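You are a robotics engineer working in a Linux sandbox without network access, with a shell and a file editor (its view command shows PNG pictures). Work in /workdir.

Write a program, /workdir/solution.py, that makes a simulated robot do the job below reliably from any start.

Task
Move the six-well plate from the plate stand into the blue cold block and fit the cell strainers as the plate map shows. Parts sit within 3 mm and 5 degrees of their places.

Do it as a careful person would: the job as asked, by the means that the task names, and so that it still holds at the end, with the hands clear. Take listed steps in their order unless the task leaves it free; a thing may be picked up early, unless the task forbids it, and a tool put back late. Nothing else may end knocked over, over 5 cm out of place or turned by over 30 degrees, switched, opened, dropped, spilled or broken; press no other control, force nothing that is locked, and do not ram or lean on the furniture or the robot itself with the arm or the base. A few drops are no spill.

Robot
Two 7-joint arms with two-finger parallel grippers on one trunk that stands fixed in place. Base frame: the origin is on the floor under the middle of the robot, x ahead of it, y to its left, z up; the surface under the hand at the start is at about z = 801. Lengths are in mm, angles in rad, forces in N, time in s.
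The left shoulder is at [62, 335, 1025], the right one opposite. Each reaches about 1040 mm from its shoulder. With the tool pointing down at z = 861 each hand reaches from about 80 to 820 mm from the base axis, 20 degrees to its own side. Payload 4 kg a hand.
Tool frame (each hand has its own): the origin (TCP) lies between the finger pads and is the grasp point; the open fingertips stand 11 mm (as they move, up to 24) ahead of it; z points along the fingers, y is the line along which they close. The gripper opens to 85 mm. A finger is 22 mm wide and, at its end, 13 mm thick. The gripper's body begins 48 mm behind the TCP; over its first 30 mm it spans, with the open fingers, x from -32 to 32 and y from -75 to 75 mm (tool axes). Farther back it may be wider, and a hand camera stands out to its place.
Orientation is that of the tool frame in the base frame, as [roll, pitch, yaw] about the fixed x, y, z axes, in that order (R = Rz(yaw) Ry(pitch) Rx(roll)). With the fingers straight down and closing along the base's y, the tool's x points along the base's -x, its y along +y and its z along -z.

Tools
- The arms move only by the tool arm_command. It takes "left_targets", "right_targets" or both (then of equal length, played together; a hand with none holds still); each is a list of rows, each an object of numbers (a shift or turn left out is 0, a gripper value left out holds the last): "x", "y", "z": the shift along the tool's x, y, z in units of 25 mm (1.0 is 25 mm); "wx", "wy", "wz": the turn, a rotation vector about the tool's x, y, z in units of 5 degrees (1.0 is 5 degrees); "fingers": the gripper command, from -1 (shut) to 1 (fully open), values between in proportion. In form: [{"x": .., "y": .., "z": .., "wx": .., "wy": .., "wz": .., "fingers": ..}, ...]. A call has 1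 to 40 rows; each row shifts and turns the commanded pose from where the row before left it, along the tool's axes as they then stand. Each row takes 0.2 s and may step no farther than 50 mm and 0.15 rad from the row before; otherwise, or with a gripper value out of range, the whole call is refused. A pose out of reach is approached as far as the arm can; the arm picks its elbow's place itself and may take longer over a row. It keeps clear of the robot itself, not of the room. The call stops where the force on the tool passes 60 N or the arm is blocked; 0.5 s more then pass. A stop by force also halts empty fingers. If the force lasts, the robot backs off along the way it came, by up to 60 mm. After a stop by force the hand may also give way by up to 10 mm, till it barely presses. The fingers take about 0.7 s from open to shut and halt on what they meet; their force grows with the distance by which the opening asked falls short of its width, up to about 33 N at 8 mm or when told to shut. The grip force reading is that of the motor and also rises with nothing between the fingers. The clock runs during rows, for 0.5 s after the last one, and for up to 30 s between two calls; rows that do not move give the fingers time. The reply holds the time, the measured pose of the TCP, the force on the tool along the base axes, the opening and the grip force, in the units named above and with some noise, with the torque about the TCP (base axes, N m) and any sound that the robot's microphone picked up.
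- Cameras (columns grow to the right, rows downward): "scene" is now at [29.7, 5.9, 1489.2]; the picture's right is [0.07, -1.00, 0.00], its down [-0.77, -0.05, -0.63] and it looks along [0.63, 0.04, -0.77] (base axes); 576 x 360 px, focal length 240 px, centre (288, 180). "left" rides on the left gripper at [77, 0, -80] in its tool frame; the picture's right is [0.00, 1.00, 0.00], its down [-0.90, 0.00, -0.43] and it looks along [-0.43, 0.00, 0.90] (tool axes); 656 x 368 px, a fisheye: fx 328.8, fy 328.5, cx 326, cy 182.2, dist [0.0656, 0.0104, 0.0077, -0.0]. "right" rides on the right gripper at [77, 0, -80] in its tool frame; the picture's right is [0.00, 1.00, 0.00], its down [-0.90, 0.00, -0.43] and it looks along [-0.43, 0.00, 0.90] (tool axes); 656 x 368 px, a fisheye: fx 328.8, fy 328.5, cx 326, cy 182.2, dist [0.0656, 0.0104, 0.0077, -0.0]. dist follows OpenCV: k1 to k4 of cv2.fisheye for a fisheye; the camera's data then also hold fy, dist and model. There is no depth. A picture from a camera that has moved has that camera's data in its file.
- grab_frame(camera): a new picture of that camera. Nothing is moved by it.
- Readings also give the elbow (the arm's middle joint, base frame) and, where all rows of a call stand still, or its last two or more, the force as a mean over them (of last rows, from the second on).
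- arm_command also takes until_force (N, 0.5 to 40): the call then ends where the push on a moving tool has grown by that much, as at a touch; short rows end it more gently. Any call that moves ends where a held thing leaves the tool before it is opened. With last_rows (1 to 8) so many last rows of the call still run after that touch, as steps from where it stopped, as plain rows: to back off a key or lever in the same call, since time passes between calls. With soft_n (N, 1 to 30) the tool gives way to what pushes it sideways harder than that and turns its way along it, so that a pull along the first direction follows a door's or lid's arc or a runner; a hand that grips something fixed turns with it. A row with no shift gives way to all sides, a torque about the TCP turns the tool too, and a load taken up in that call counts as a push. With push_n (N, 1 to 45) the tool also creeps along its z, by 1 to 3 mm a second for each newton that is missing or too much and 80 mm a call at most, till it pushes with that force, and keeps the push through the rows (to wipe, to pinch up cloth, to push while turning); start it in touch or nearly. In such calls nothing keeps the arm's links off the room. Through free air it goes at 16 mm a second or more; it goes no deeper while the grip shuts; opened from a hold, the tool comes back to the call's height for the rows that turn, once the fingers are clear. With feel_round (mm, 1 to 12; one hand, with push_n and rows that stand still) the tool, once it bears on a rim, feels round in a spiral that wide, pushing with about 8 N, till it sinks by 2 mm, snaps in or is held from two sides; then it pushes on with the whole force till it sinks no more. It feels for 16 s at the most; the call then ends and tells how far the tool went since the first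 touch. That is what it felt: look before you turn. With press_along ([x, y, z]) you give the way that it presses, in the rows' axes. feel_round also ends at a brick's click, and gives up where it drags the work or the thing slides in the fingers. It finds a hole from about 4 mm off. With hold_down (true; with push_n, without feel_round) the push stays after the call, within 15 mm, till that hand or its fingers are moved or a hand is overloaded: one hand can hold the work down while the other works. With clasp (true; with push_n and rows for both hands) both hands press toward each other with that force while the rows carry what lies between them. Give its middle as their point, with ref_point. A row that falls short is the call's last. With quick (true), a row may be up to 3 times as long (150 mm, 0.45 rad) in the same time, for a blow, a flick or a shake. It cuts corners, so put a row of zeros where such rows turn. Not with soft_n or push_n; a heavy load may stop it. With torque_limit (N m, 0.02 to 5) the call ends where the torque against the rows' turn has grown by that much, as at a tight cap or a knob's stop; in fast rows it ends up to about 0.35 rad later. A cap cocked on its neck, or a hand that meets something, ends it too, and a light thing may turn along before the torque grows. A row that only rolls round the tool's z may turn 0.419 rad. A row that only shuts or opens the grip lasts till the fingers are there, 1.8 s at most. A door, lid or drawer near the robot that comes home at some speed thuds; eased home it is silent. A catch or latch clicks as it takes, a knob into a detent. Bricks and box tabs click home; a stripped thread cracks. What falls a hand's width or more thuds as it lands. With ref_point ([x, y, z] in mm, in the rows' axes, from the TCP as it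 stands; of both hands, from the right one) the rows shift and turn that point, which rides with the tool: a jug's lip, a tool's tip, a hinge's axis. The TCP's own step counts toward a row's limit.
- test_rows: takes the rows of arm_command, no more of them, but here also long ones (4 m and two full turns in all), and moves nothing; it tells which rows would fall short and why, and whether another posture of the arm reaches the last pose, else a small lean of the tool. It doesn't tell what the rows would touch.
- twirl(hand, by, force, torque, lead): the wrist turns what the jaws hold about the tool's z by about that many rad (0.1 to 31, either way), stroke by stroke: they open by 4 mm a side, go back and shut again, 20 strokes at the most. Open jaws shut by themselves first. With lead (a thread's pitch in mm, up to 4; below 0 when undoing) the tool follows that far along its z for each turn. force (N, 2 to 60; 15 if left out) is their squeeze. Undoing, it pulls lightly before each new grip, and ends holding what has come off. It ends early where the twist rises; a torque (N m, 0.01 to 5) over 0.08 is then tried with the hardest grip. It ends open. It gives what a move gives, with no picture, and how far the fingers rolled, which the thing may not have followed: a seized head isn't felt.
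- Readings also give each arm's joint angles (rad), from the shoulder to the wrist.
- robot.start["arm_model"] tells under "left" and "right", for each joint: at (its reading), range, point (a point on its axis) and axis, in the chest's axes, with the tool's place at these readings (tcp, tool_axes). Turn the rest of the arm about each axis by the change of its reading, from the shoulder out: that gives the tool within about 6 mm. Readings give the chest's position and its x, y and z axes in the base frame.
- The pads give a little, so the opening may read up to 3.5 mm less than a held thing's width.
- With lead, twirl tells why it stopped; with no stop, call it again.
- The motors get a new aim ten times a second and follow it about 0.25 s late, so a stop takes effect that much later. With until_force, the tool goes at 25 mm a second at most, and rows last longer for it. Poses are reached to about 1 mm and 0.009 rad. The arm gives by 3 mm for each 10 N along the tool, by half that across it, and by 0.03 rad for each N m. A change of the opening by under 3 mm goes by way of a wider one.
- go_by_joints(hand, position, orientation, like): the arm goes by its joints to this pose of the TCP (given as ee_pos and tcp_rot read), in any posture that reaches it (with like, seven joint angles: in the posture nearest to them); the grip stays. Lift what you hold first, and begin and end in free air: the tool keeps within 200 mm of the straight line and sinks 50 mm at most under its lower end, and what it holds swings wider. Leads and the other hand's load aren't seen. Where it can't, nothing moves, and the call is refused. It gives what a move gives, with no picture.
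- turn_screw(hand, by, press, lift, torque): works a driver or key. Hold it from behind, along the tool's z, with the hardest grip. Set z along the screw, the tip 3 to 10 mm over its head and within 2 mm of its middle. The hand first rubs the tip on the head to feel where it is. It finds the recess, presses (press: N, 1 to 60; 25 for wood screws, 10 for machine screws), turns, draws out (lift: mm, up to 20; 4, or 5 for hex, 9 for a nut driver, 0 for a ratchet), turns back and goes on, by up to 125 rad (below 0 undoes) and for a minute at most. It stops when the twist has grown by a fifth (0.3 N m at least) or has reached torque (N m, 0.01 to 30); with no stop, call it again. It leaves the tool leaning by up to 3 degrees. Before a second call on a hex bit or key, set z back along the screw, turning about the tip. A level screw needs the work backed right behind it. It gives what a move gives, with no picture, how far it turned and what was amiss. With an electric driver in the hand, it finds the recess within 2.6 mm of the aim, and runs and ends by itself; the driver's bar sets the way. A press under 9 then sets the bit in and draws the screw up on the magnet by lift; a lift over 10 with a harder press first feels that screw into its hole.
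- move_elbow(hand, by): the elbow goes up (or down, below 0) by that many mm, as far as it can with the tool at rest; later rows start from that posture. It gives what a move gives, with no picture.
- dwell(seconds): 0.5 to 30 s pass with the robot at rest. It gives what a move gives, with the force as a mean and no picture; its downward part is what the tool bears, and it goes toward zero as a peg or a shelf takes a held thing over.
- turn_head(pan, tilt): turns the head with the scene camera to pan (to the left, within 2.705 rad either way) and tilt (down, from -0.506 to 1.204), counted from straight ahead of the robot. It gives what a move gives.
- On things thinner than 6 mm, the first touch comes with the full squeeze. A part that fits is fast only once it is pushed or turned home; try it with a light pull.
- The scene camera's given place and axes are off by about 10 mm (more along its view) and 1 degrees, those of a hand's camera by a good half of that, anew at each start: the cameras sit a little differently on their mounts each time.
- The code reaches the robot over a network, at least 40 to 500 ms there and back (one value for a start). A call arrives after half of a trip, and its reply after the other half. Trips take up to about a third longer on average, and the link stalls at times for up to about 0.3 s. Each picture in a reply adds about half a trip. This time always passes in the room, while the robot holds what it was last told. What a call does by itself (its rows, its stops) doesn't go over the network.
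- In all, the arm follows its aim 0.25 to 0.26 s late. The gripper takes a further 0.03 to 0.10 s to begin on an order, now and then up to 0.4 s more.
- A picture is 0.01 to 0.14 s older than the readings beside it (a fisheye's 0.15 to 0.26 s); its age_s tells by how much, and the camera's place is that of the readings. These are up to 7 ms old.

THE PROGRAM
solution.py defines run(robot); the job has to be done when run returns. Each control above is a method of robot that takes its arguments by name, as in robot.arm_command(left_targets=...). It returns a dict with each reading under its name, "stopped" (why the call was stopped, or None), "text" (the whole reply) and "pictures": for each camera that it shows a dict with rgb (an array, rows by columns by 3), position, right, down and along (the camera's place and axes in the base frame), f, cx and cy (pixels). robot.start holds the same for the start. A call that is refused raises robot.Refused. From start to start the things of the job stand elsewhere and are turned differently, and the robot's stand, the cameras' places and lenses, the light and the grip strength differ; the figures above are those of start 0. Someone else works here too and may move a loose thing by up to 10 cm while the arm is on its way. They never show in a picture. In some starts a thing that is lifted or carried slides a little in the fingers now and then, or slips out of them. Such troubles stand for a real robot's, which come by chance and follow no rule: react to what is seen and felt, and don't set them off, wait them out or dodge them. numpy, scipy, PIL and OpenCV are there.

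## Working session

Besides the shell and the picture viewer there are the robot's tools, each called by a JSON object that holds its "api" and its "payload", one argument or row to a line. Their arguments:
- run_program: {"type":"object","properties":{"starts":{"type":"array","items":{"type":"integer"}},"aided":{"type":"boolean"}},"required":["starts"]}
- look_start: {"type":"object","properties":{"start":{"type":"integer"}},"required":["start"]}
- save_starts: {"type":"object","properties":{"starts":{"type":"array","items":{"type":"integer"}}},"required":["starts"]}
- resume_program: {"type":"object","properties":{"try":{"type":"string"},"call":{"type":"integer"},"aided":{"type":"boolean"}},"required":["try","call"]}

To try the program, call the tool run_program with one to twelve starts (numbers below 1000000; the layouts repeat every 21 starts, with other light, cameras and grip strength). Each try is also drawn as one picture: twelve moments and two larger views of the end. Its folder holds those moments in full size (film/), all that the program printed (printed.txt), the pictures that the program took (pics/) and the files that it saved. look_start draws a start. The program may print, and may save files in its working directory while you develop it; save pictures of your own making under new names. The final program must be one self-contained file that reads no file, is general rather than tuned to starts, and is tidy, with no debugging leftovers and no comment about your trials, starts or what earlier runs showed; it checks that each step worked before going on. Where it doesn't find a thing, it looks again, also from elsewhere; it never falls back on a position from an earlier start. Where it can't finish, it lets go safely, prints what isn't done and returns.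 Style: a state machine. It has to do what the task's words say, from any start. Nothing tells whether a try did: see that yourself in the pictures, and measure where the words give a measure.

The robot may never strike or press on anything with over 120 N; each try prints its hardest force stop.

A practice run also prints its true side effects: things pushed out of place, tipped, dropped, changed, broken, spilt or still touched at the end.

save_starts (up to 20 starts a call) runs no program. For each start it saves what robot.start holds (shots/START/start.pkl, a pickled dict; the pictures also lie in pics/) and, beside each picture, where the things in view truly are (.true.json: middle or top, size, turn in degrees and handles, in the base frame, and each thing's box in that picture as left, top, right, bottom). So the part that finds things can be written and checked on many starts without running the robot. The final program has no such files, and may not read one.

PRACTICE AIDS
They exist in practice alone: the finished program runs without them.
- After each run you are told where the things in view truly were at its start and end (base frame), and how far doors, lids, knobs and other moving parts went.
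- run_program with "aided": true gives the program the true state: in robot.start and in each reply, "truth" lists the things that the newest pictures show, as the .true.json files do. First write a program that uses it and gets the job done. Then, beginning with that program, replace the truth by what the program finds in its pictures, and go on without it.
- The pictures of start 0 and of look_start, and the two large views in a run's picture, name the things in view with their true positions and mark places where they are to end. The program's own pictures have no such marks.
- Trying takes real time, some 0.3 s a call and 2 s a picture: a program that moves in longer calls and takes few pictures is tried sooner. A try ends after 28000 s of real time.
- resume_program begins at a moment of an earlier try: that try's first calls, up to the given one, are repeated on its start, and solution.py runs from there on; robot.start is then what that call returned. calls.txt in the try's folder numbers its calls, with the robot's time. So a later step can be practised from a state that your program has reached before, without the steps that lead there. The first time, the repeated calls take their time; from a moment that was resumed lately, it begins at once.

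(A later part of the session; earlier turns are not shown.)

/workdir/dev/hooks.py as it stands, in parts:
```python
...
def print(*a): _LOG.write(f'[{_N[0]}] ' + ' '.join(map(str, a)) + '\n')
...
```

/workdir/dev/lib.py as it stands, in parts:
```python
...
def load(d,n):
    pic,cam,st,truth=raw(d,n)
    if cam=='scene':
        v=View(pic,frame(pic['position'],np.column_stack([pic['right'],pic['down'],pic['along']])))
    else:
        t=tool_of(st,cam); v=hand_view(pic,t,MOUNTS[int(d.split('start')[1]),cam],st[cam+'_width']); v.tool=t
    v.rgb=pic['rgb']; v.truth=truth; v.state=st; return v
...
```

```bash
cd /workdir; cat src/f_job.py
```

```text
# ------------------------------------------------------------------------------------------------------- the job


# In this order each well leaves the fingers room beside it.
FITTING_ORDER = [(-1, 1), (-1, -1), (-1, 0), (1, 0), (1, 1), (1, -1)]
STRAINER_PROUD = 11.7
FIXED = 1e-4


def plate_grip(plate, lean):
    """The tool's pose with its fingertips in the two outer wells of the near row."""
    depth = max(9.0, 11 * math.sin(lean) + 3.5)
    ahead = (depth + 11 * math.sin(lean)) * math.tan(lean) / 2
    return plate @ tool_pose((ahead - WELL_PITCH / 2, 0, -depth), 0, lean) @ shift(z=-fingertip(55))


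def strainer_grip(top, yaw, lean):
    """The tool's pose with its fingertips on the collar of a standing strainer."""
    return level(top, yaw) @ tool_pose((4, 0, 11 * math.sin(lean) - 9), 0, lean) @ shift(z=-fingertip(30))


def well_name(well):
    return ('A' if well[0] > 0 else 'B') + str(2 - well[1])


def strainer_obstacle(strainer):
    return Obstacle(frame(spot(strainer.pose)), 0, 0, STRAINER_RADIUS)


class Job:
    """The state machine: each state is a method that does one step, checks it and returns the next state."""

    def __init__(self, robot):
        self.robot = robot
        self.left, self.right = Arm(robot, 'left'), Arm(robot, 'right')
        self.block = self.bench = self.plate = self.map = None
        self.plate_seated = False
        self.loose, self.fitted = [], {}
        self.well = self.colour = None

    def run(self):
        state, visits = self.get_ready, Counter()
        while state is not None:
            visits[state, self.well] += 1
            if visits[state, self.well] > 6:
                state = self.give_up
            print(f"{state.__name__.replace('_', ' ')}")
            try:
                state = state()
            except Setback as setback:
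                print(setback)
                state = self.recover

    # Getting ready

    def get_ready(self):
        for arm in (self.right, self.left):
            arm.stand_by()
            mount = find_mount([self.robot.start['pictures'][arm.side], arm.picture()])
            if mount.support < 0.7:
                raise Setback(f'the {arm.side} camera does not show its fingers clearly')
            arm.mount = mount.pose
            dbg('mount', mount.support, m6(mount.pose))
        return self.find_block

    def scene_views(self):
        for pan in (0.0, -0.5, 0.5):
            self.robot.turn_head(pan=pan, tilt=0.9)
            picture = self.robot.grab_frame(camera='scene')['pictures']['scene']
            axes = np.column_stack([picture['right'], picture['down'], picture['along']])
            yield View(picture, frame(picture['position'], axes))

    def block_in(self, view, middle, half):
        sighting = sight_block(view, np.array([*middle[:2], BENCH_Z + BLOCK_HEIGHT]), half, span(math.pi / 2, 0.1))
        dbg('sight block', sighting)
        return sighting.pose if sighting.support > 0.25 else None

    def block_guesses(self, arm):
        if self.block is not None:
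            yield self.block
            view = arm.look_at(spot(self.block), 340, self.bench_yaw(arm))
            yield self.block_in(view, spot(self.block), 200)
        for view in self.scene_views():
            yield self.block_in(view, (480, 0), 400)

    def bench_yaw(self, arm):
        return yaw_of(self.bench) if arm.hold is None else None

    def locate_block(self, arm):
        """Finds the block with this arm's camera and returns a view from right above it."""
        for guess in self.block_guesses(arm):
            for _ in range(3):
                if guess is None:
                    break
                view = arm.look_at(spot(guess), 200, yaw_of(guess) if arm.hold is None else None)
                aimed, guess = guess, self.block_in(view, spot(guess), 130)
                if guess is not None and apart(guess, aimed) < 30:
                    block = fit_block([view], guess)
                    dbg('block', block)
                    if block.support > 0.6:
                        self.block = level(spot(block.pose), wrap(yaw_of(block.pose), math.pi))
                        return view
                    break
        raise Setback('the cold block is not to be seen')

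    def find_block(self):
        self.locate_block(self.left)
        self.bench = self.block
        return self.read_map

    def read_map(self):
        for x, y in ((20, 130), (20, -130), (120, 200), (-40, 260), (120, 0)):
            view = self.left.look_at(carry(self.bench, (x, y, 0)), 320, yaw_of(self.bench))
            first = read_map(view, yaw_of(self.bench))
            if first is not None:
                second = read_map(self.left.look_at(spot(first.pose), 240, yaw_of(self.bench)), yaw_of(self.bench))
                if second is not None and second.colours == first.colours:
                    self.map = second
                    print(', '.join(f'{well_name(well)} {colour}' for well, colour in self.map.colours.items()))
                    return self.find_plate
        raise Setback('the plate map is not to be read')

    # The plate

    def plate_in(self, view, middle, half):
        sighting = sight_plate(view, middle, half, yaw_of(self.bench) + span(math.pi / 2, 0.075))
        plate = fit_plate([view], sighting.pose, (3, 3, 5, 0.01, 0.01, 0.05))
        dbg('sight plate', sighting, plate)
        return plate.pose if plate.support > 0.5 else None

    def find_plate(self):
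        top = BENCH_Z + STAND_HEIGHT + PLATE_HEIGHT
        self.left.travel(tool_pose((420, 280, top + 110), 0.2, 0.9))
        for yaw in (0.2, -0.3, 0.7):
            self.left.go(tool_pose((470, 300, top + 130), yaw, 1.15))
            view = self.left.look()
            for z in (0, -15, 15):
                self.plate = self.plate_in(view, carry(level((470, 300, top + z), yaw), (280, 0, 0)), 260)
                if self.plate is not None:
                    return self.take_plate
        raise Setback('the plate is not to be seen')

    def take_plate(self):
        arm, yaw = self.left, yaw_of(self.plate)
        views = [arm.look_at(spot(self.plate), 330, yaw, 1.05)]
        self.plate = self.plate_in(views[0], spot(self.plate), 130)
        if self.plate is None:
            return self.find_plate
        views.append(arm.look_at(spot(self.plate), 240, yaw, 0.85))
        for close in (False, True):
            plate = fit_plate(views, self.plate, (3, 3, 4, 0.02, 0.02, 0.04))
            latest = fit_plate(views[-1:], plate.pose, np.full(6, FIXED), (2,))
            dbg('plate', plate, latest.support)
            if latest.support < 0.4:
                arm.rise(40)
                return self.take_plate
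            self.plate = plate.pose
            leans = [lean for lean in np.arange(0.2, 0.8, 0.02) if arm.reaches(shift(z=25) @ plate_grip(self.plate, lean))]
            if not leans:
                raise Setback('the plate is out of reach')
            grip = plate_grip(self.plate, leans[0])
            arm.go(shift(z=22) @ grip, width=66)
            if not close:
                views.append(arm.look())
        arm.settle(grip)
        arm.lower(arm.pose[2, 3] - grip[2, 3], 6)
        dbg('at plate', spot(arm.pose) - spot(grip))
        if arm.pose[2, 3] > grip[2, 3] + 3:
            raise Setback('the fingers did not get into the wells')
        hold = inverse(arm.pose) @ self.plate
        arm.grip(0)
        dbg('width', arm.width)
        if not 47 < arm.width < 57:
            arm.release(66)
            raise Setback('the fingers missed the plate')
        arm.hold = hold
        arm.play([shift(z=20) @ arm.aim], 8)
        return self.carry_plate

    def check_plate_hold(self, view):
        """Measures how the plate sits in the fingers now."""
        arm = self.left
        expected = arm.pose @ arm.hold
        spread = (2, 1, 2, 0.03, 0.06, 0.02)
        plate = fit_plate([view], expected, spread, (8, 4, 2, 1.5))
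        dbg('plate in hand', plate.support, e6(plate.pose, expected), arm.width)
        if arm.width < 40 or plate.support < 0.4:
            raise Setback('the plate is not in the fingers as it should be')
        arm.hold = inverse(arm.pose) @ plate.pose

    def seat_pose(self, above):
        return self.block @ shift(z=PLATE_HEIGHT + above) @ inverse(self.left.hold)

    def carry_plate(self):
        arm = self.left
        self.check_plate_hold(arm.look())
        back = arm.pose @ arm.hold @ shift(x=-130) @ inverse(arm.hold)
        arm.go(back, self.seat_pose(70))
        return self.seat_plate

    def seat_plate(self):
        arm = self.left
        self.check_plate_hold(self.locate_block(arm))
        arm.go(self.seat_pose(50), self.seat_pose(14))
        view = arm.look()
        self.check_plate_hold(view)
        block = fit_block([view], self.block)
        dbg('block', block, e6(block.pose, self.block))
        if block.support < 0.5:
            arm.rise(40)
            return self.seat_plate
        self.block = block.pose
        arm.go(self.seat_pose(14))
        arm.settle(self.seat_pose(0))
        touched = arm.lower(19, 5)
        dbg('seat', touched, spot(arm.pose) - spot(self.seat_pose(0)))
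        if arm.pose[2, 3] > self.seat_pose(3.5)[2, 3]:
            arm.rise(40)
            return self.seat_plate
        arm.release(66)
        arm.rise(45)
        return self.check_plate

    def seated_plate(self, view):
        seat = self.block @ shift(z=PLATE_HEIGHT)
        plate = fit_plate([view], seat, (2, 2, 2, 0.02, 0.02, 0.02), (6, 3, 2, 1.5))
        off = inverse(seat) @ plate.pose
        dbg('seated plate', plate.support, e6(plate.pose, seat))
        if plate.support > 0.45 and np.linalg.norm(spot(off)) < 3 and tilt_of(off) < 0.035:
            return level(spot(plate.pose), yaw_of(plate.pose))
        return None

    def check_plate(self):
        self.plate = self.seated_plate(self.locate_block(self.left))
        if self.plate is None:
            raise Setback('the plate does not sit in the block')
        self.plate_seated = True
        self.left.go(tool_pose((380, 200, 1130), 0, 0.2), tool_pose((300, 450, 1150), 0.3, 0.2))
        return self.inspect_wells

    # The strainers

    def well_pose(self, well):
        return self.plate @ frame(well_offset(well) + STRAINER_PROUD * UP)

    def inspect_wells(self):
        view = self.locate_block(self.right)
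        plate = self.seated_plate(view)
        if plate is None:
            raise Setback('the plate does not sit in the block')
        self.plate, self.fitted = plate, {}
        for well in WELLS:
            place = self.well_pose(well)
            fits = {colour: fit_strainer([view], colour, [place], grid(span(3, 1), span(3, 1), [0]),
                                         (2, 2, 1.5, 0.06, 0.06, FIXED)) for colour in HUES}
            colour = max(fits, key=lambda colour: fits[colour].support)
            if fits[colour].support > 0.3:
                dbg('well', well, colour, fits[colour].support, e6(fits[colour].pose, place))
            if fits[colour].support > 0.5:
                self.fitted[well] = Strainer(colour, fits[colour].pose)
        empty = [well for well in FITTING_ORDER if well not in self.fitted]
        if not empty:
            return self.finish
        self.well, self.colour = empty[0], self.map.colours[empty[0]]
        return self.take_strainer if self.wanted() else self.find_strainers

    def wanted(self):
        return [strainer for strainer in self.loose if strainer.colour == self.colour]

    def note_strainers(self, view):
        """Replaces what is known of the loose strainers in this view by what it shows."""
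        block = grid((-54, 54), (-76, 76), (-BLOCK_HEIGHT, 0))
        load = grid((-40, 40), (-60, 60), (PLATE_HEIGHT + STRAINER_PROUD,))
        ignored = view.cover(carry(self.block, np.vstack([block, load])))
        seen = []
        for blob in blobs(view, BENCH_Z + 16, ignored):
            if 18 < blob.diameter < 60 and self.right.reaches(strainer_grip(blob.middle, self.right.bearing(blob.middle), 0.0)) or 18 < blob.diameter < 60:
                found = fit_strainer([view], blob.colour, [frame(blob.middle + 15 * UP)], grid(span(12, 1), span(12, 1), [0]),
                                     (3, 3, 2, FIXED, FIXED, FIXED))
                if blob.solidity < 0.9:
                    dbg('blob', blob, found)
                if found.support > 0.6 and all(apart(found.pose, other.pose) > 20 for other in seen):
                    seen.append(Strainer(blob.colour, found.pose))
        hidden = [strainer for strainer in self.loose if all(apart(strainer.pose, other.pose) > 20 for other in seen)
                  and not view.shows(view.project(carry(strainer.pose, STRAINER_BODY))).all()]
        self.loose = seen + hidden

    def find_strainers(self):
        for x, y in ((40, -170), (40, 40), (40, -360), (150, -170), (-70, -170), (150, 80), (-70, 80), (150, -380)):
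            self.note_strainers(self.right.look_at(carry(self.bench, (x, y, 0)), 330, yaw_of(self.bench)))
            if self.wanted():
                return self.take_strainer
        raise Setback(f'no loose {self.colour} strainer is to be seen')

    def obstacles(self, besides):
        others = [strainer for strainer in self.loose + list(self.fitted.values()) if apart(strainer.pose, besides) > 10]
        return [*map(strainer_obstacle, others), Obstacle(self.block @ shift(z=8), *BLOCK_HALF, 0),
                Obstacle(self.plate, *PLATE_HALF, 0), Obstacle(self.map.pose @ shift(7, 0, 16), 48, 72, 0)]

    def choose_grip(self, pose):
        """The heading, lean and opening that leave the fingers most room round a standing strainer."""
        arm, top, obstacles, options = self.right, spot(pose), self.obstacles(pose), []
        for swing in span(math.pi / 2, math.pi / 12):
            yaw = arm.bearing(top) + swing
            leans = [lean for lean in np.arange(0, 0.6, 0.03) if arm.reaches(shift(z=55) @ strainer_grip(top, yaw, lean))]
            for lean, width in itertools.product(leans[:1], (48, 38)):
                room = clearance(strainer_grip(top, yaw, lean), width, obstacles)
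                options.append((min(room, 7) - abs(swing) - 6 * lean + width / 8, room, yaw, lean, width))
        if not options or max(options)[1] < 0.5:
            raise Setback('there is no room to take the strainer')
        dbg('grip', np.array(max(options)))
        return max(options)[2:]

    def take_strainer(self):
        arm = self.right
        target = min(self.wanted(), key=lambda strainer: apart(strainer.pose, self.block)).pose
        above = arm.look_at(middle_of(target), 200, arm.bearing(spot(target)))
        self.note_strainers(above)
        near = [strainer.pose for strainer in self.wanted() if apart(strainer.pose, target) < 30]
        if not near:
            return self.take_strainer if self.wanted() else self.find_strainers
        target = near[0]
        yaw, lean, width = self.choose_grip(target)
        hover = strainer_grip(spot(target), yaw, lean)
        arm.go(shift(z=55) @ hover, shift(z=22) @ hover, width=width)
        close = arm.look()
        found = fit_strainer([above, close], self.colour, [target], grid(span(3, 1), span(3, 1), [0]),
                             (3, 3, 3, FIXED, FIXED, FIXED))
        dbg('strainer', found, e6(found.pose, target))
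        if found.support < 0.65:
            arm.rise(40)
            return self.take_strainer
        grip = strainer_grip(spot(found.pose), yaw, lean)
        arm.settle(grip)
        arm.lower(arm.pose[2, 3] - grip[2, 3], 4)
        dbg('at strainer', spot(arm.pose) - spot(grip))
        if arm.pose[2, 3] > grip[2, 3] + 3:
            raise Setback('the fingers met something above the strainer')
        hold = inverse(arm.pose) @ level(spot(found.pose), yaw)
        hold[1, 3] = 0
        arm.grip(0)
        self.loose = [strainer for strainer in self.loose if apart(strainer.pose, target) > 10]
        dbg('width', arm.width)
        if not 26 < arm.width < 35:
            arm.release(width)
            raise Setback('the fingers missed the strainer')
        arm.hold = hold
        return self.fit_strainer

    def check_strainer_hold(self, view):
        """Measures how the strainer sits in the fingers now, and strikes it from the view."""
        arm = self.right
        expected = arm.pose @ arm.hold
        spread = (3, 1, 3, 0.02, 0.1, FIXED)
        found = fit_strainer([view], self.colour, [expected], grid(span(2, 1), [0], span(2, 1)), spread)
        if found.support < 0.68:
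            found = best_of([found, fit_strainer([view], self.colour, [expected @ turn(y=tilt) for tilt in span(0.6, 0.1)],
                                                 grid(span(12, 1), [0], span(12, 1)), spread)])
        dbg('strainer in hand', found.support, e6(found.pose, expected), arm.width)
        if arm.width < 20 or found.support < 0.5:
            raise Setback('the strainer is not in the fingers as it should be')
        arm.hold = inverse(arm.pose) @ found.pose
        view.clear[view.cover(carry(found.pose, STRAINER_BODY))] = 0

    def fitting_pose(self, yaw, above):
        return level(spot(self.well_pose(self.well)) + above * UP, yaw) @ inverse(self.right.hold)

    def choose_fitting_yaw(self):
        neighbours = [Obstacle(self.well_pose(well), 0, 0, STRAINER_RADIUS + 1) for well in self.fitted]

        def merit(swing):
            tool = self.fitting_pose(yaw_of(self.plate) + swing, 0)
            return min(clearance(tool, 37, neighbours), 5) - abs(swing) / 2 - 100 * (not self.right.reaches(tool))

        swing = max(span(math.pi / 2, math.pi / 24), key=merit)
        dbg('fitting yaw', math.degrees(swing), merit(swing))
        return yaw_of(self.plate) + swing

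    def fit_strainer(self):
        arm = self.right
        yaw = self.choose_fitting_yaw()
        hover = self.fitting_pose(yaw, 40)
        arm.travel(hover, floor=hover[2, 3])
        for _ in range(2):
            view = arm.look()
            self.check_strainer_hold(view)
            for well in self.fitted:
                view.clear[view.cover(carry(self.well_pose(well), STRAINER_BODY))] = 0
            plate = fit_plate([view], self.plate, (2, 2, 0.7, 0.003, 0.003, 0.015), (6, 3, 2, 1.5))
            dbg('plate', plate.support, e6(plate.pose, self.plate))
            if plate.support < 0.55:
                return self.follow_block
            self.plate = level(spot(plate.pose), yaw_of(plate.pose))
            arm.go(self.fitting_pose(yaw, 22))
        arm.settle(self.fitting_pose(yaw, 0))
        dbg('aim', spot(arm.pose) - spot(self.fitting_pose(yaw, 0)))
        touched = arm.lower(26, 3)
        dbg('fit', touched, spot(arm.pose) - spot(self.fitting_pose(yaw, 0)))
        if arm.pose[2, 3] > self.fitting_pose(yaw, 4)[2, 3]:
            return self.fit_strainer
        arm.release(37)
        arm.rise(45)
        return self.inspect_wells

    def follow_block(self):
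        arm = self.right
        arm.rise(30)
        view = self.locate_block(arm)
        self.check_strainer_hold(view)
        plate = self.seated_plate(view)
        if plate is None:
            raise Setback('the plate does not sit in the block')
        self.plate = plate
        return self.fit_strainer

    # Ending

    def recover(self):
        arm = self.right if self.plate_seated else self.left
        dbg('recover', arm.width, arm.pose[:3, 3], arm.reading['text'])
        if arm.hold is not None and arm.width > 20:
            return self.give_up
        arm.release(66)
        arm.rise(40)
        arm.look()
        return self.inspect_wells if self.plate_seated else self.give_up

    def finish(self):
        self.right.rise(80)
        print('The plate sits in the cold block, with its strainers as the map shows.')

    def give_up(self):
        print('Not done.')


def run(robot):
    Job(robot).run()
```

```bash
cd /workdir; ls start0/pics runs/009_start28 runs/009_start28/film | head -80; cat dev/dig.py; cat dev/lib.py; cat shots/0/pics/*scene*.true.json 2>/dev/null | head -c 3000
```

```text
runs/009_start28:
calls.txt
film
film.png
log.txt
p003.pkl
p006.pkl
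p008.pkl
p012.pkl
p015.pkl
p018.pkl
p023.pkl
p026.pkl
p029.pkl
p032.pkl
p038.pkl
p043.pkl
p046.pkl
p055.pkl
p060.pkl
p063.pkl
p067.pkl
p070.pkl
p077.pkl
p080.pkl
p088.pkl
p091.pkl
p094.pkl
p097.pkl
p103.pkl
p106.pkl
p114.pkl
p118.pkl
p121.pkl
p127.pkl
p130.pkl
p138.pkl
p141.pkl
p144.pkl
p150.pkl
p153.pkl
p162.pkl
p165.pkl
p168.pkl
p173.pkl
p176.pkl
p185.pkl
p188.pkl
p191.pkl
pics
printed.txt
solution.py

runs/009_start28/film:
00_0s.png
01_33s.png
02_44s.png
03_62s.png
04_80s.png
05_100s.png
06_117s.png
07_141s.png
08_166s.png
09_199s.png
10_235s.png
11_277s.png

start0/pics:
000_left.json
000_left.png
000_right.json
000_right.png
000_scene.json
000_scene.png
import sys,re,glob,numpy as np
def vec(s): return np.array([float(x) for x in re.findall(r'-?\d+\.?\d*',s)])
AB={'get ready':'','find block':'B','read map':'M','find plate':'Fp','take plate':'Tp','carry plate':'Cp','seat plate':'Sp','check plate':'Kp','inspect wells':'I','find strainers':'F','take strainer':'T','fit strainer':'S','finish':'.'}
for d in sorted(sum((glob.glob(f'/workdir/runs/{a}') for a in sys.argv[1:]),[])):
    L=open(d+'/log.txt').read().split('\n'); seq=[]; odd=[]; n=0; mins={}; wells=[]
    def low(k,v): mins[k]=min(mins.get(k,9),v)
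    for l in L:
        m=re.match(r'\[(\d+)\] (.*)',l)
        if m:
            n=m[1]
            if m[2] in AB: seq.append(AB[m[2]])
            elif not m[2].startswith(('A1 blue, A2 yellow, A3 purple, B1 purple, B2 yellow, B3 blue','The plate sits')): seq.append(f'<{n}:{m[2][:110]}>')
            if m[2]=='inspect wells': wells=[]
            continue
        l=l.strip()
        if l.startswith('pic'): n=l.split()[1]
        if l.startswith('!!'): odd.append(l[:170])
        m=re.match(r'(strainer in hand|plate in hand|plate|seated plate) (\d\.\d\d) \[(.*?)\]',l)
        if m:
            v=vec(m[3]); low(m[1],float(m[2]))
            if float(m[2])<0.6 or np.abs(v[:3]).max()>2.6 or np.abs(v[3:]).max()>2.5: odd.append(f'{n} '+l)
        m=re.match(r'(fit|seat) (True|False) \[(.*?)\]',l)
        if m and (m[2]=='False' or np.abs(vec(m[3])).max()>2.2): odd.append(f'{n} '+l)
        m=re.match(r'(mount|strainer Fit.*s=)\s?(\d\.\d\d)',l)
        if m: low(m[1][:8],float(m[2]))
        m=re.match(r'well .* (\d\.\d\d) \[(.*?)\]',l)
        if m and float(m[1])>.5: wells.append(vec(m[2])); low('well',float(m[1]))
        elif m: mins['empty']=max(mins.get('empty',0),float(m[1]))
    w=np.array(wells) if wells else np.zeros((1,6))
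    print(d.split('/')[-1],' '.join(seq).replace('I T S','*'),'|',' '.join(f'{k.replace("strainer","s").replace("plate","p").replace(" ","")}={v}' for k,v in mins.items()),'| wells',len(wells),np.hypot(w[:,0],w[:,1]).max().round(1),np.hypot(w[:,3],w[:,4]).max().round(1))
    for o in odd[:12]: print('     ',o)
import glob, pickle, json, time, os
exec(''.join(open(f).read() for f in sorted(glob.glob('/workdir/src/[a-z]_*.py'))))
np.set_printoptions(suppress=True,precision=2,linewidth=190)
def raw(d,n):
    r=pickle.load(open(f'/workdir/runs/{d}/{n}.pkl','rb')); cam=list(r['pictures'])[0]
    return r['pictures'][cam],cam,r['state'],r['truth']
def tool_of(st,cam): return frame(st[cam+'_ee_pos'],Rotation.from_euler('xyz',st[cam+'_tcp_rot']).as_matrix())
MF='/workdir/dev/mounts.pkl'
MOUNTS=pickle.load(open(MF,'rb')) if os.path.exists(MF) else {}
def load(d,n):
    pic,cam,st,truth=raw(d,n)
    if cam=='scene':
        v=View(pic,frame(pic['position'],np.column_stack([pic['right'],pic['down'],pic['along']])))
    else:
        t=tool_of(st,cam); v=hand_view(pic,t,MOUNTS[int(d.split('start')[1]),cam],st[cam+'_width']); v.tool=t
    v.rgb=pic['rgb']; v.truth=truth; v.state=st; return v
def things(v,name): return [t for t in v.truth if t['name'].startswith(name)]
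def m6(m):
    d=inverse(NOMINAL_MOUNT)@m; return np.r_[spot(d),np.degrees(Rotation.from_matrix(d[:3,:3]).as_rotvec())]
def draw(v,items,scale=3,centre=None,size=None):
    im=cv2.resize(np.ascontiguousarray(v.rgb[:,:,::-1]),None,fx=scale,fy=scale,interpolation=cv2.INTER_CUBIC)
    for shape,pose in items:
        u,_=trace(v,outline_for(v,shape,pose),pose)
        for p,s in zip(u,v.shows(u)): cv2.circle(im,tuple(int(x) for x in (p+.5)*scale),1,(0,0,255) if s else (0,255,0),-1)
    if centre is not None:
        c=(v.project(centre)+.5)*scale; im=cv2.getRectSubPix(im,size,(float(c[0]),float(c[1])))
    return im
def tile(ims,cols,name='/workdir/pics/z.png'):
    ims=list(ims)
    while len(ims)%cols: ims.append(np.zeros_like(ims[0]))
    cv2.imwrite(name,np.vstack([np.hstack(ims[i:i+cols]) for i in range(0,len(ims),cols)]))
{"time_s": 0.0, "things": [{"name": "six-well plate with thermometer strip", "centre": [793.0, 260.0, 1059.0], "size": [128.0, 86.0, 20.0], "yaw": -90.0, "tilt": 0, "foot_top_z": [1048.0, 1069.0], "box": [216, 84, 226, 93]}, {"name": "cell strainer", "centre": [448.0, -32.0, 814.0], "size": [31.0, 31.0, 29.0], "yaw": -32.0, "tilt": 0, "foot_top_z": [800.0, 829.0], "box": [304, 206, 314, 218]}, {"name": "cell strainer", "centre": [303.0, -223.0, 814.0], "size": [31.0, 31.0, 29.0], "yaw": 50.0, "tilt": 0, "foot_top_z": [800.0, 829.0], "box": [368, 253, 382, 267]}, {"name": "cell strainer", "centre": [411.0, 165.0, 814.0], "size": [31.0, 31.0, 29.0], "yaw": 117.0, "tilt": 0, "foot_top_z": [800.0, 829.0], "box": [242, 212, 253, 224]}, {"name": "cell strainer", "centre": [447.0, -120.0, 814.0], "size": [31.0, 31.0, 29.0], "yaw": 11.0, "tilt": 0, "foot_top_z": [800.0, 829.0], "box": [331, 208, 341, 220]}, {"name": "cell strainer", "centre": [216.0, 35.0, 814.0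], "size": [31.0, 31.0, 29.0], "yaw": 87.0, "tilt": 0, "foot_top_z": [800.0, 829.0], "box": [277, 277, 288, 292]}, {"name": "cell strainer", "centre": [401.0, -275.0, 814.0], "size": [31.0, 31.0, 29.0], "yaw": -39.0, "tilt": 0, "foot_top_z": [800.0, 829.0], "box": [380, 224, 393, 237]}, {"name": "cold block", "centre": [310.0, 60.0, 811.0], "size": [148.0, 104.0, 23.0], "yaw": -90.0, "tilt": 0, "foot_top_z": [800.0, 823.0], "box": [249, 232, 303, 271]}, {"name": "plate map", "centre": [280.0, 246.0, 816.0], "size": [140.0, 92.0, 32.0], "yaw": -81.0, "tilt": 0, "foot_top_z": [800.0, 832.0], "box": [186, 237, 238, 276]}]}
```

```bash
cd /workdir; cat runs/009_start28/log.txt | cut -c1-220 | tail -150
```

```text
    fitting yaw 0.00 5.00
    pic 103 right t 156.60
    strainer in hand 0.70 [ 1.2 -0.  -0.6  0.2  0.4 -0. ] 31.20
    plate 0.83 [-0.2 -0.2 -0.3 -0.3 -0.   0.1]
    pic 106 right t 159.10
    strainer in hand 0.73 [-1.1  0.  -1.7  0.   0.  -0. ] 31.20
    plate 0.80 [ 0.1  0.4 -0.1 -0.2 -0.1 -0. ]
    aim [-0.43  0.14 21.87]
    fit True [ 0.27  0.84 -0.23]
[111] inspect wells
    pic 114 right t 167.80
    sight block Fit([310.   59.7 815. ] yaw 0.0 tilt 0.0 s=0.56)
    block Fit([309.8  60.  814.5] yaw 0.2 tilt 0.0 s=1.00)
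    seated plate 0.80 [ 0.8  0.9  0.4 -0.2 -0.1 -0. ]
    well (1, 1) blue 0.42 [ 0.2 -0.1  2.  -0.7  0.6  0. ]
    well (1, 0) blue 0.32 [-0.4  0.2  0.3 -1.3  0.8 -0. ]
    well (1, -1) blue 0.42 [0.1 0.3 2.6 0.4 0.8 0. ]
    well (-1, 1) purple 0.75 [ 1.1 -0.3  2.   1.   0.5  0. ]
    well (-1, -1) blue 0.75 [ 0.9  1.   1.8 -0.6  0.3 -0. ]
[114] take strainer
    pic 118 right t 174.60
    blob blue [260. -70.] d=39 sol=0.73 Fit([264.7 -73.7 831.7] yaw 0.0 tilt 0.0 s=0.93)
    blob yellow [ 371. -141.] d=33 sol=0.51 Fit([ 371.2 -140.9  834.4] yaw -0.0 tilt 0.0 s=1.00)
    blob yellow [ 288. -239.] d=40 sol=0.78 Fit([ 290.5 -235.9  829.7] yaw -0.0 tilt 0.0 s=0.93)
    blob purple [ 378. -288.] d=37 sol=0.68 Fit([ 377.9 -283.2  829.9] yaw -0.0 tilt 0.0 s=0.88)
    grip [13.   27.73  0.56  0.   48.  ]
    pic 121 right t 177.90
    strainer Fit([ 371.2 -140.9  833. ] yaw -0.0 tilt 0.0 s=0.97) [-0.1 -0.  -1.3  0.   0.   0. ]
    at strainer [ 0.04 -1.93 -0.58]
    width 31.30
[124] fit strainer
    fitting yaw -67.50 4.41
    pic 127 right t 187.00
    strainer in hand 0.93 [-1.5  0.1 -1.4 -0.3  1.   0. ] 31.30
    plate 0.84 [ 0.4 -0.1 -0.2 -0.   0.1 -0.1]
    pic 130 right t 189.40
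    strainer in hand 0.88 [ 0.   0.1  0.1 -0.4 -0.1 -0. ] 31.30
    plate 0.83 [-0.1  0.1 -0.1  0.1 -0.   0.1]
    aim [ 0.25 -0.11 22.68]
    fit True [ 0.05 -0.61  0.18]
[135] inspect wells
    pic 138 right t 199.90
    sight block Fit([309.8  60.  815. ] yaw 0.0 tilt 0.0 s=0.53)
    block Fit([310.1  60.  814.6] yaw 0.2 tilt 0.0 s=1.00)
    seated plate 0.81 [ 0.7  0.2  0.4 -0.1 -0.2 -0.1]
    well (1, 1) blue 0.42 [-0.1  0.2  1.7 -1.2  0.2  0. ]
    well (1, 0) blue 0.32 [-1.1 -0.7  1.3  2.7 -0.4  0. ]
    well (1, -1) blue 0.38 [-0.   0.8  2.4 -0.5  0.2  0. ]
    well (-1, 1) purple 0.72 [ 1.1 -0.2  2.1  0.4  0.4  0. ]
    well (-1, 0) yellow 0.92 [ 0.5 -0.5  0.6 -0.3  0.6 -0. ]
    well (-1, -1) blue 0.76 [ 0.9  1.   1.7 -0.5  0.1 -0. ]
[138] take strainer
    pic 141 right t 205.90
    blob blue [260. -68.] d=41 sol=0.80 Fit([264.4 -73.9 831.8] yaw -0.0 tilt 0.0 s=0.83)
    blob yellow [ 288. -237.] d=37 sol=0.70 Fit([ 290.3 -236.3  830.1] yaw -0.0 tilt 0.0 s=0.95)
    blob purple [ 378. -287.] d=35 sol=0.52 Fit([ 377.5 -283.3  830.1] yaw 0.0 tilt 0.0 s=0.89)
    grip [13.   23.45  0.41  0.   48.  ]
    pic 144 right t 209.20
    strainer Fit([ 289.8 -236.2  829.2] yaw 0.0 tilt 0.0 s=0.93) [-0.5  0.1 -0.8  0.   0.   0. ]
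    at strainer [-0.09 -0.17  0.4 ]
    width 31.10
[147] fit strainer
    fitting yaw 0.00 5.00
    pic 150 right t 218.00
    strainer in hand 0.87 [-1.   0.  -1.8 -0.1  0.8 -0. ] 31.10
    plate 0.84 [ 0.1 -0.2 -0.2 -0.  -0.  -0. ]
    pic 153 right t 220.50
    strainer in hand 0.79 [ 0.3  0.   0.5 -0.  -0.2  0. ] 31.10
    plate 0.83 [-0.1 -0.  -0.1 -0.1  0.   0. ]
    aim [ 0.   -0.33 21.92]
    fit True [-0.2  -0.93 -0.28]
[159] inspect wells
    pic 162 right t 229.90
    sight block Fit([310.1  60.  815. ] yaw 0.0 tilt 0.0 s=0.49)
    block Fit([310.1  59.9 814.6] yaw 0.2 tilt 0.0 s=1.00)
    seated plate 0.79 [ 0.7 -0.   0.3 -0.1 -0.1 -0. ]
    well (1, 1) blue 0.39 [ 0.  -0.3  2.9 -0.8  0.5 -0. ]
    well (1, 0) yellow 0.95 [ 0.6 -0.4  0.3 -0.1 -0.2  0. ]
    well (1, -1) blue 0.42 [0.2 0.2 2.6 0.7 0.9 0. ]
    well (-1, 1) purple 0.72 [ 1.2 -0.2  2.2  0.1  0.   0. ]
    well (-1, 0) yellow 0.92 [ 0.7 -0.5  0.7 -0.3  1.1 -0. ]
    well (-1, -1) blue 0.78 [ 0.9  1.   1.3 -0.5  0.3  0. ]
[162] take strainer
    pic 165 right t 235.70
    blob blue [265. -74.] d=34 sol=0.48 Fit([265.  -74.  832.9] yaw -0.0 tilt 0.0 s=0.65)
    blob purple [ 381. -290.] d=43 sol=0.80 Fit([ 376.6 -281.5  832.1] yaw 0.0 tilt 0.0 s=0.88)
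    grip [13.   26.25  0.91  0.   48.  ]
    pic 168 right t 239.00
    strainer Fit([264.9 -74.1 832.7] yaw 0.0 tilt 0.0 s=0.83) [-0.1 -0.1 -0.2 -0.   0.   0. ]
    at strainer [-0.05  0.8   0.76]
    width 31.10
[170] fit strainer
    fitting yaw 45.00 4.43
    pic 173 right t 245.80
    strainer in hand 0.78 [ 0.  -0.1  1.   0.3  0.4 -0. ] 31.10
    plate 0.86 [ 0.2 -0.2 -0.2  0.  -0.1 -0. ]
    pic 176 right t 248.20
    strainer in hand 0.80 [ 0.4  0.3  0.5 -0.6  0.  -0. ] 31.10
    plate 0.83 [-0.2  0.1  0.3  0.1 -0.   0. ]
    aim [-0.78  0.97 22.28]
    fit True [-0.88  0.97  0.58]
[182] inspect wells
    pic 185 right t 258.80
    sight block Fit([310.1  59.9 815. ] yaw 0.0 tilt 0.0 s=0.47)
    block Fit([310.   60.  814.4] yaw 0.1 tilt 0.0 s=1.00)
    seated plate 0.78 [ 0.6  0.2  0.4 -0.2 -0.2  0.1]
    well (1, 1) blue 0.72 [-0.9  0.3  1.4  0.3  0.4  0. ]
    well (1, 0) yellow 0.90 [ 0.5 -0.4  0.6 -0.1 -0.5 -0. ]
    well (1, -1) blue 0.40 [-0.   0.3  2.9  0.5  0.4 -0. ]
    well (-1, 1) purple 0.69 [ 1.1 -0.2  2.1  0.2  0.4  0. ]
    well (-1, 0) yellow 0.93 [ 0.6 -0.6  0.8 -0.1  0.7 -0. ]
    well (-1, -1) blue 0.77 [ 0.9  0.9  1.2 -0.5  0.2 -0. ]
[185] take strainer
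    pic 188 right t 264.70
    blob purple [ 377. -284.] d=33 sol=0.45 Fit([ 377.3 -283.8  831.4] yaw 0.0 tilt 0.0 s=0.81)
    grip [13.   24.8   0.16  0.   48.  ]
    pic 191 right t 267.90
    strainer Fit([ 377.4 -283.8  828.8] yaw -0.0 tilt 0.0 s=0.81) [ 0.1 -0.1 -2.6 -0.   0.  -0. ]
    at strainer [ 0.32  0.51 -0.18]
    width 30.90
[195] fit strainer
    fitting yaw -45.00 4.30
    !! 196 arm_command None ((right hand out of reach, approached as far as the arm can, row 12 (row 12: joint 1 at its end (1 is at the shoulder); short by 5.0 mm and 0.017 rad)))
[196] the right arm fell short
[196] recover
    recover 30.90 [344.3 -41.5 902.7] t: 276.6
left_ee_pos: [301.2, 449.3, 1150.3]
left_tcp_rot: [-3.137, -0.201, 0.298]
left_wrist_force: [-1.1, -0.6, -0.2]
left_torque: [0.07, -0.02, 0.0]
left_width: 85.3
left_finger_force: 0.2
left_joint angles: [-0.026, -0.283, 0.314, 1.765, 0.084, 1.445, 0.037]
left_elbow: [-55.4, 332.3, 1429.0]
right_ee_pos: [344.3, -41.5, 902.7]
right_tcp_rot: [-3.134, 0.0, -0.599]
right_wrist_force: [-0.2, 0.6, -0.1]
right_torque: [0.01, -0.03, -0.01]
right_width: 30.9
right_finger_force: 44.5
right_joint angles: [3.058, -0.956, 1.599, 1.901, 0.995, 1.356, -2.344]
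right_elbow: [400.5, -345.7, 1270.5]
right hand out of reach, approached as far as the arm can: row 12 (row 12: joint 1 at its end (1 is at the shoulder); short by 5.0 mm and 0.017 rad)
right joints allow a turn about the tool's z of: [0.698, -5.411]
chest position: [0.1, 0.0, 1024.8]
chest axes: [[1.0, 0.0, 0.0], [0.0, 1.0, 0.0], [0.0, 0.0, 1.0]]
head pan, tilt: [-0.002, 0.901]
[196] give up
[196] Not done.
    cpu 41.01
```

View /workdir/runs/009_start27/film.png

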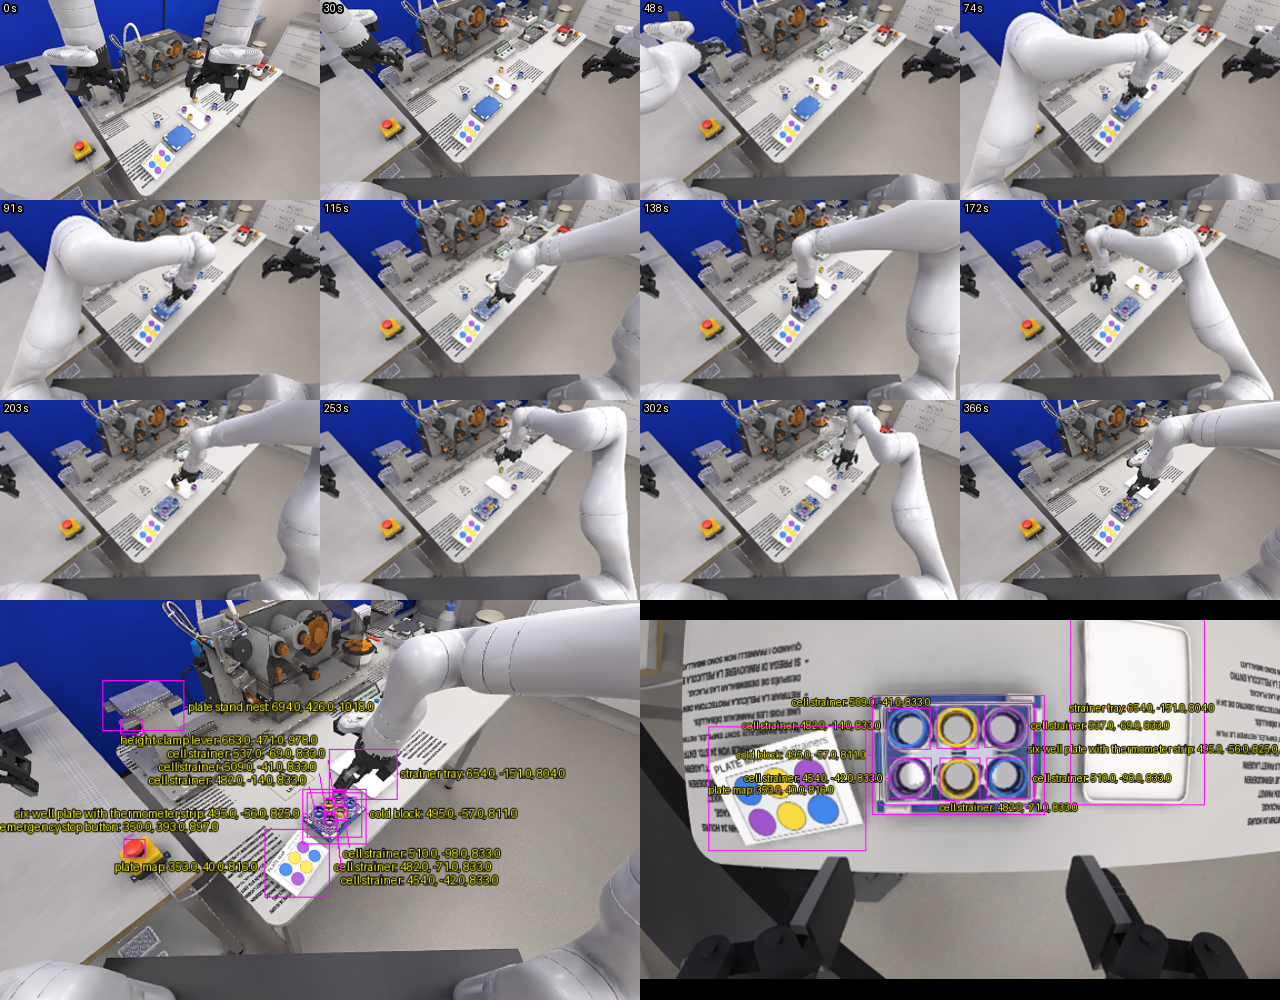

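```bash
cd /workdir; python dev/dig.py '008*' '009*'; cat > /tmp/q.py <<'E'
import pickle,glob,numpy as np
np.set_printoptions(suppress=True,precision=2,linewidth=200)
for d in ('009_start28','009_start27'):
  for f in sorted(glob.glob(f'/workdir/runs/{d}/p*.pkl')):
    r=pickle.load(open(f,'rb')); s=r['state']
    if 'right' in r['pictures']: print(d,f[-8:-4],np.array(s['right_joint angles']),s['right_elbow'],s['right_ee_pos'])
E
python /tmp/q.py | awk 'NR%3==0'
```

```text
008_start21  B M Fp Tp Cp Sp Kp I F T S * * * S * * I . | mount=0.93 pinhand=0.77 seatedp=0.73 empty=0.42 s=0.76 sinhand=0.72 p=0.81 well=0.7 | wells 6 1.2 1.0
      137 fit True [-0.42  2.81 -0.29]
      167 fit True [ 0.59  1.77 13.83]
008_start22  B M Fp Tp Cp Sp Kp I F T T T S * * S * * * I . | mount=0.86 pinhand=0.78 seatedp=0.74 empty=0.41 s=0.31 sinhand=0.72 p=0.81 well=0.65 | wells 6 1.1 1.1
      136 fit True [ 0.31  0.43 11.71]
009_start23  B M Fp Tp Cp Sp Kp I F T S * * * * I T T T S I . | mount=0.87 pinhand=0.78 seatedp=0.78 empty=0.42 s=0.31 sinhand=0.73 p=0.73 well=0.69 | wells 6 1.3 0.5
009_start24  B M Fp Tp Cp Sp Kp I F T S I T T T S * S S * S * * I . | mount=0.88 pinhand=0.7 seatedp=0.74 empty=0.42 s=0.3 sinhand=0.73 p=0.79 well=0.67 | wells 6 1.2 0.5
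      149 fit True [ 0.15  1.19 12.01]
      159 fit True [ 0.74 -0.1  13.55]
      192 fit True [ 0.07 -0.08 11.15]
009_start25  B M Fp Tp Cp Sp Sp Sp Kp I F T S * * * * * I . | mount=0.88 pinhand=0.73 seatedp=0.78 empty=0.42 s=0.85 sinhand=0.76 p=0.79 well=0.71 | wells 6 1.0 1.1
      49 seat True [ 0.28 -0.09  5.9 ]
      60 seat True [-0.49 -0.18  6.72]
009_start26  B M Fp Tp Cp Sp Sp Sp Kp I F T S * * * * * S I . | mount=0.9 pinhand=0.73 seatedp=0.76 empty=0.5 s=0.86 sinhand=0.66 p=0.82 well=0.52 | wells 6 1.2 0.9
      49 seat True [0.88 0.56 8.2 ]
      62 seat True [0.   0.27 7.21]
      74 seat True [-1.01  1.67  2.23]
      251 fit True [-0.45  0.88 13.98]
009_start27  B M Fp Tp Cp Sp Sp Kp I F T S S * * S S * S * * I . | mount=0.86 pinhand=0.79 seatedp=0.75 empty=0.42 s=0.84 sinhand=0.77 p=0.79 well=0.71 | wells 6 1.1 0.6
      50 seat True [ 0.02 -0.27  4.68]
      91 strainer in hand 0.79 [-0.4  0.   5.5 -0.2  0.8  0. ] 30.40
      95 fit True [-2.47  2.1  16.14]
      162 fit True [-1.28 -0.85 11.62]
      172 fit True [ 0.2   0.52 11.  ]
      210 fit True [-0.9   1.69 11.13]
009_start28  B M Fp Tp Cp Sp Kp I F T S I T T S * * * * <196:the right arm fell short> <196:recover> <196:give up> <196:Not done.> | mount=0.95 pinhand=0.72 seatedp=0.78 empty=0.42 s=0.81 sinhand=0.7 p=0.8 well=0.69 | wells 5 1.3 0.7
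      38 plate in hand 0.72 [ 1.2 -0.1 -3.9 -0.2  0.4 -0. ] 52.10
      !! 196 arm_command None ((right hand out of reach, approached as far as the arm can, row 12 (row 12: joint 1 at its end (1 is at the shoulder); short by 5.0 mm and 0.017 
009_start29  B M Fp Tp Cp Sp Kp I F T T S * * * * * I . | mount=0.86 pinhand=0.79 seatedp=0.71 empty=0.44 s=0.78 sinhand=0.74 p=0.75 well=0.71 | wells 6 1.0 0.6
009_start30  B M Fp Tp Cp Sp Sp Kp I F T S * * * * * I . | mount=0.89 pinhand=0.76 seatedp=0.77 empty=0.42 s=0.82 sinhand=0.77 p=0.71 well=0.69 | wells 6 0.9 0.9
      53 seat True [-0.01  0.43  8.  ]
      177 strainer in hand 0.86 [-1.8  0.1  4.5 -0.2  0.5  0. ] 30.40
009_start28 p063 [ 0.26 -0.07 -0.64  1.96  0.22  1.05 -0.99] [30.7, -345.1, 1443.9] [303.9, -109.4, 1044.1]
009_start28 p077 [ 0.82  0.6  -0.4   1.57  0.27  1.02 -1.29] [223.5, -162.3, 1375.1] [295.7, 99.8, 903.0]
009_start28 p091 [ 0.5  -0.05 -0.35  2.45 -0.08  0.44  0.12] [42.1, -346.1, 1443.7] [234.1, -113.0, 917.2]
009_start28 p103 [ 0.94  0.43 -0.05  1.82  0.02  0.89 -1.  ] [168.3, -191.5, 1404.9] [294.4, 19.8, 901.4]
009_start28 p118 [ 0.44  0.04 -0.09  2.37 -0.02  0.45  0.05] [74.3, -325.3, 1444.6] [330.9, -167.6, 917.1]
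009_start28 p130 [ 1.23  0.52  0.27  1.74 -0.14  0.91 -2.07] [137.7, -134.5, 1390.1] [291.7, 57.3, 885.5]
009_start28 p144 [ 0.86  0.2   0.56  2.38 -0.19  0.6   0.26] [121.1, -269.5, 1435.3] [294.4, -234.0, 866.4]
009_start28 p162 [ 1.8   0.46  0.71  1.89 -0.04  0.77 -1.13] [23.9, -143.3, 1399.8] [263.1, 59.9, 914.2]
009_start28 p173 [ 1.42  0.68  0.72  1.51 -0.48  1.13  0.18] [104.6, -63.2, 1350.2] [335.2, 103.5, 902.7]
009_start28 p188 [ 2.62  0.12  2.67  2.49 -0.26  0.47  0.43] [22.6, -289.0, 1441.7] [328.5, -290.9, 917.3]
009_start27 p076 [ 0.17  0.39 -0.4   1.95  0.15  0.54  0.14] [215.8, -308.9, 1411.6] [461.8, -92.0, 910.0]
009_start27 p085 [ 0.33  1.06 -0.14  0.68  0.13  1.41 -0.04] [409.4, -217.1, 1231.7] [690.5, -87.3, 869.0]
009_start27 p103 [ 0.46  0.59 -0.27  1.58  0.18  0.99  0.01] [270.9, -233.3, 1373.3] [456.7, -39.7, 896.1]
009_start27 p121 [ 0.54  0.6  -0.19  1.55  0.18  0.7  -0.13] [263.6, -212.8, 1373.9] [525.4, 34.4, 910.8]
009_start27 p135 [ 0.37  0.64 -0.18  1.52  0.13  1.    0.19] [295.4, -244.6, 1361.9] [512.2, -94.9, 883.8]
009_start27 p151 [ 0.33  0.87 -0.05  1.07  0.04  1.2  -0.01] [368.1, -231.0, 1296.5] [635.9, -119.9, 870.5]
009_start27 p169 [ 0.63  0.58  0.15  1.55 -0.11  1.01 -0.97] [249.5, -201.1, 1376.8] [486.7, -72.9, 902.1]
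009_start27 p182 [ 0.63  0.59  0.15  1.58 -0.12  0.96 -0.97] [251.9, -197.4, 1371.7] [485.1, -72.6, 885.7]
009_start27 p199 [ 0.22  1.14 -0.01  0.53  0.01  1.29  0.01] [434.7, -252.3, 1204.3] [791.9, -164.8, 867.3]
009_start27 p217 [ 0.41  0.56 -0.19  1.61  0.08  0.8   0.17] [264.5, -247.6, 1380.9] [510.2, -43.3, 903.2]
009_start27 p233 [ 0.08  0.68  0.03  1.36 -0.04  0.8   0.04] [327.3, -313.3, 1355.8] [694.8, -289.9, 912.9]
009_start27 p246 [ 0.47  0.69 -0.31  1.44  0.23  1.05  0.74] [299.1, -213.6, 1347.7] [481.1, -10.0, 885.1]
009_start27 p263 [ 0.21  0.79  0.05  1.24 -0.04  1.1   0.03] [353.0, -271.8, 1318.4] [631.4, -222.1, 870.4]
009_start27 p282 [ 0.31  0.37 -0.21  1.95 -0.01  0.54  0.29] [207.9, -288.0, 1421.2] [461.1, -91.6, 909.2]
```

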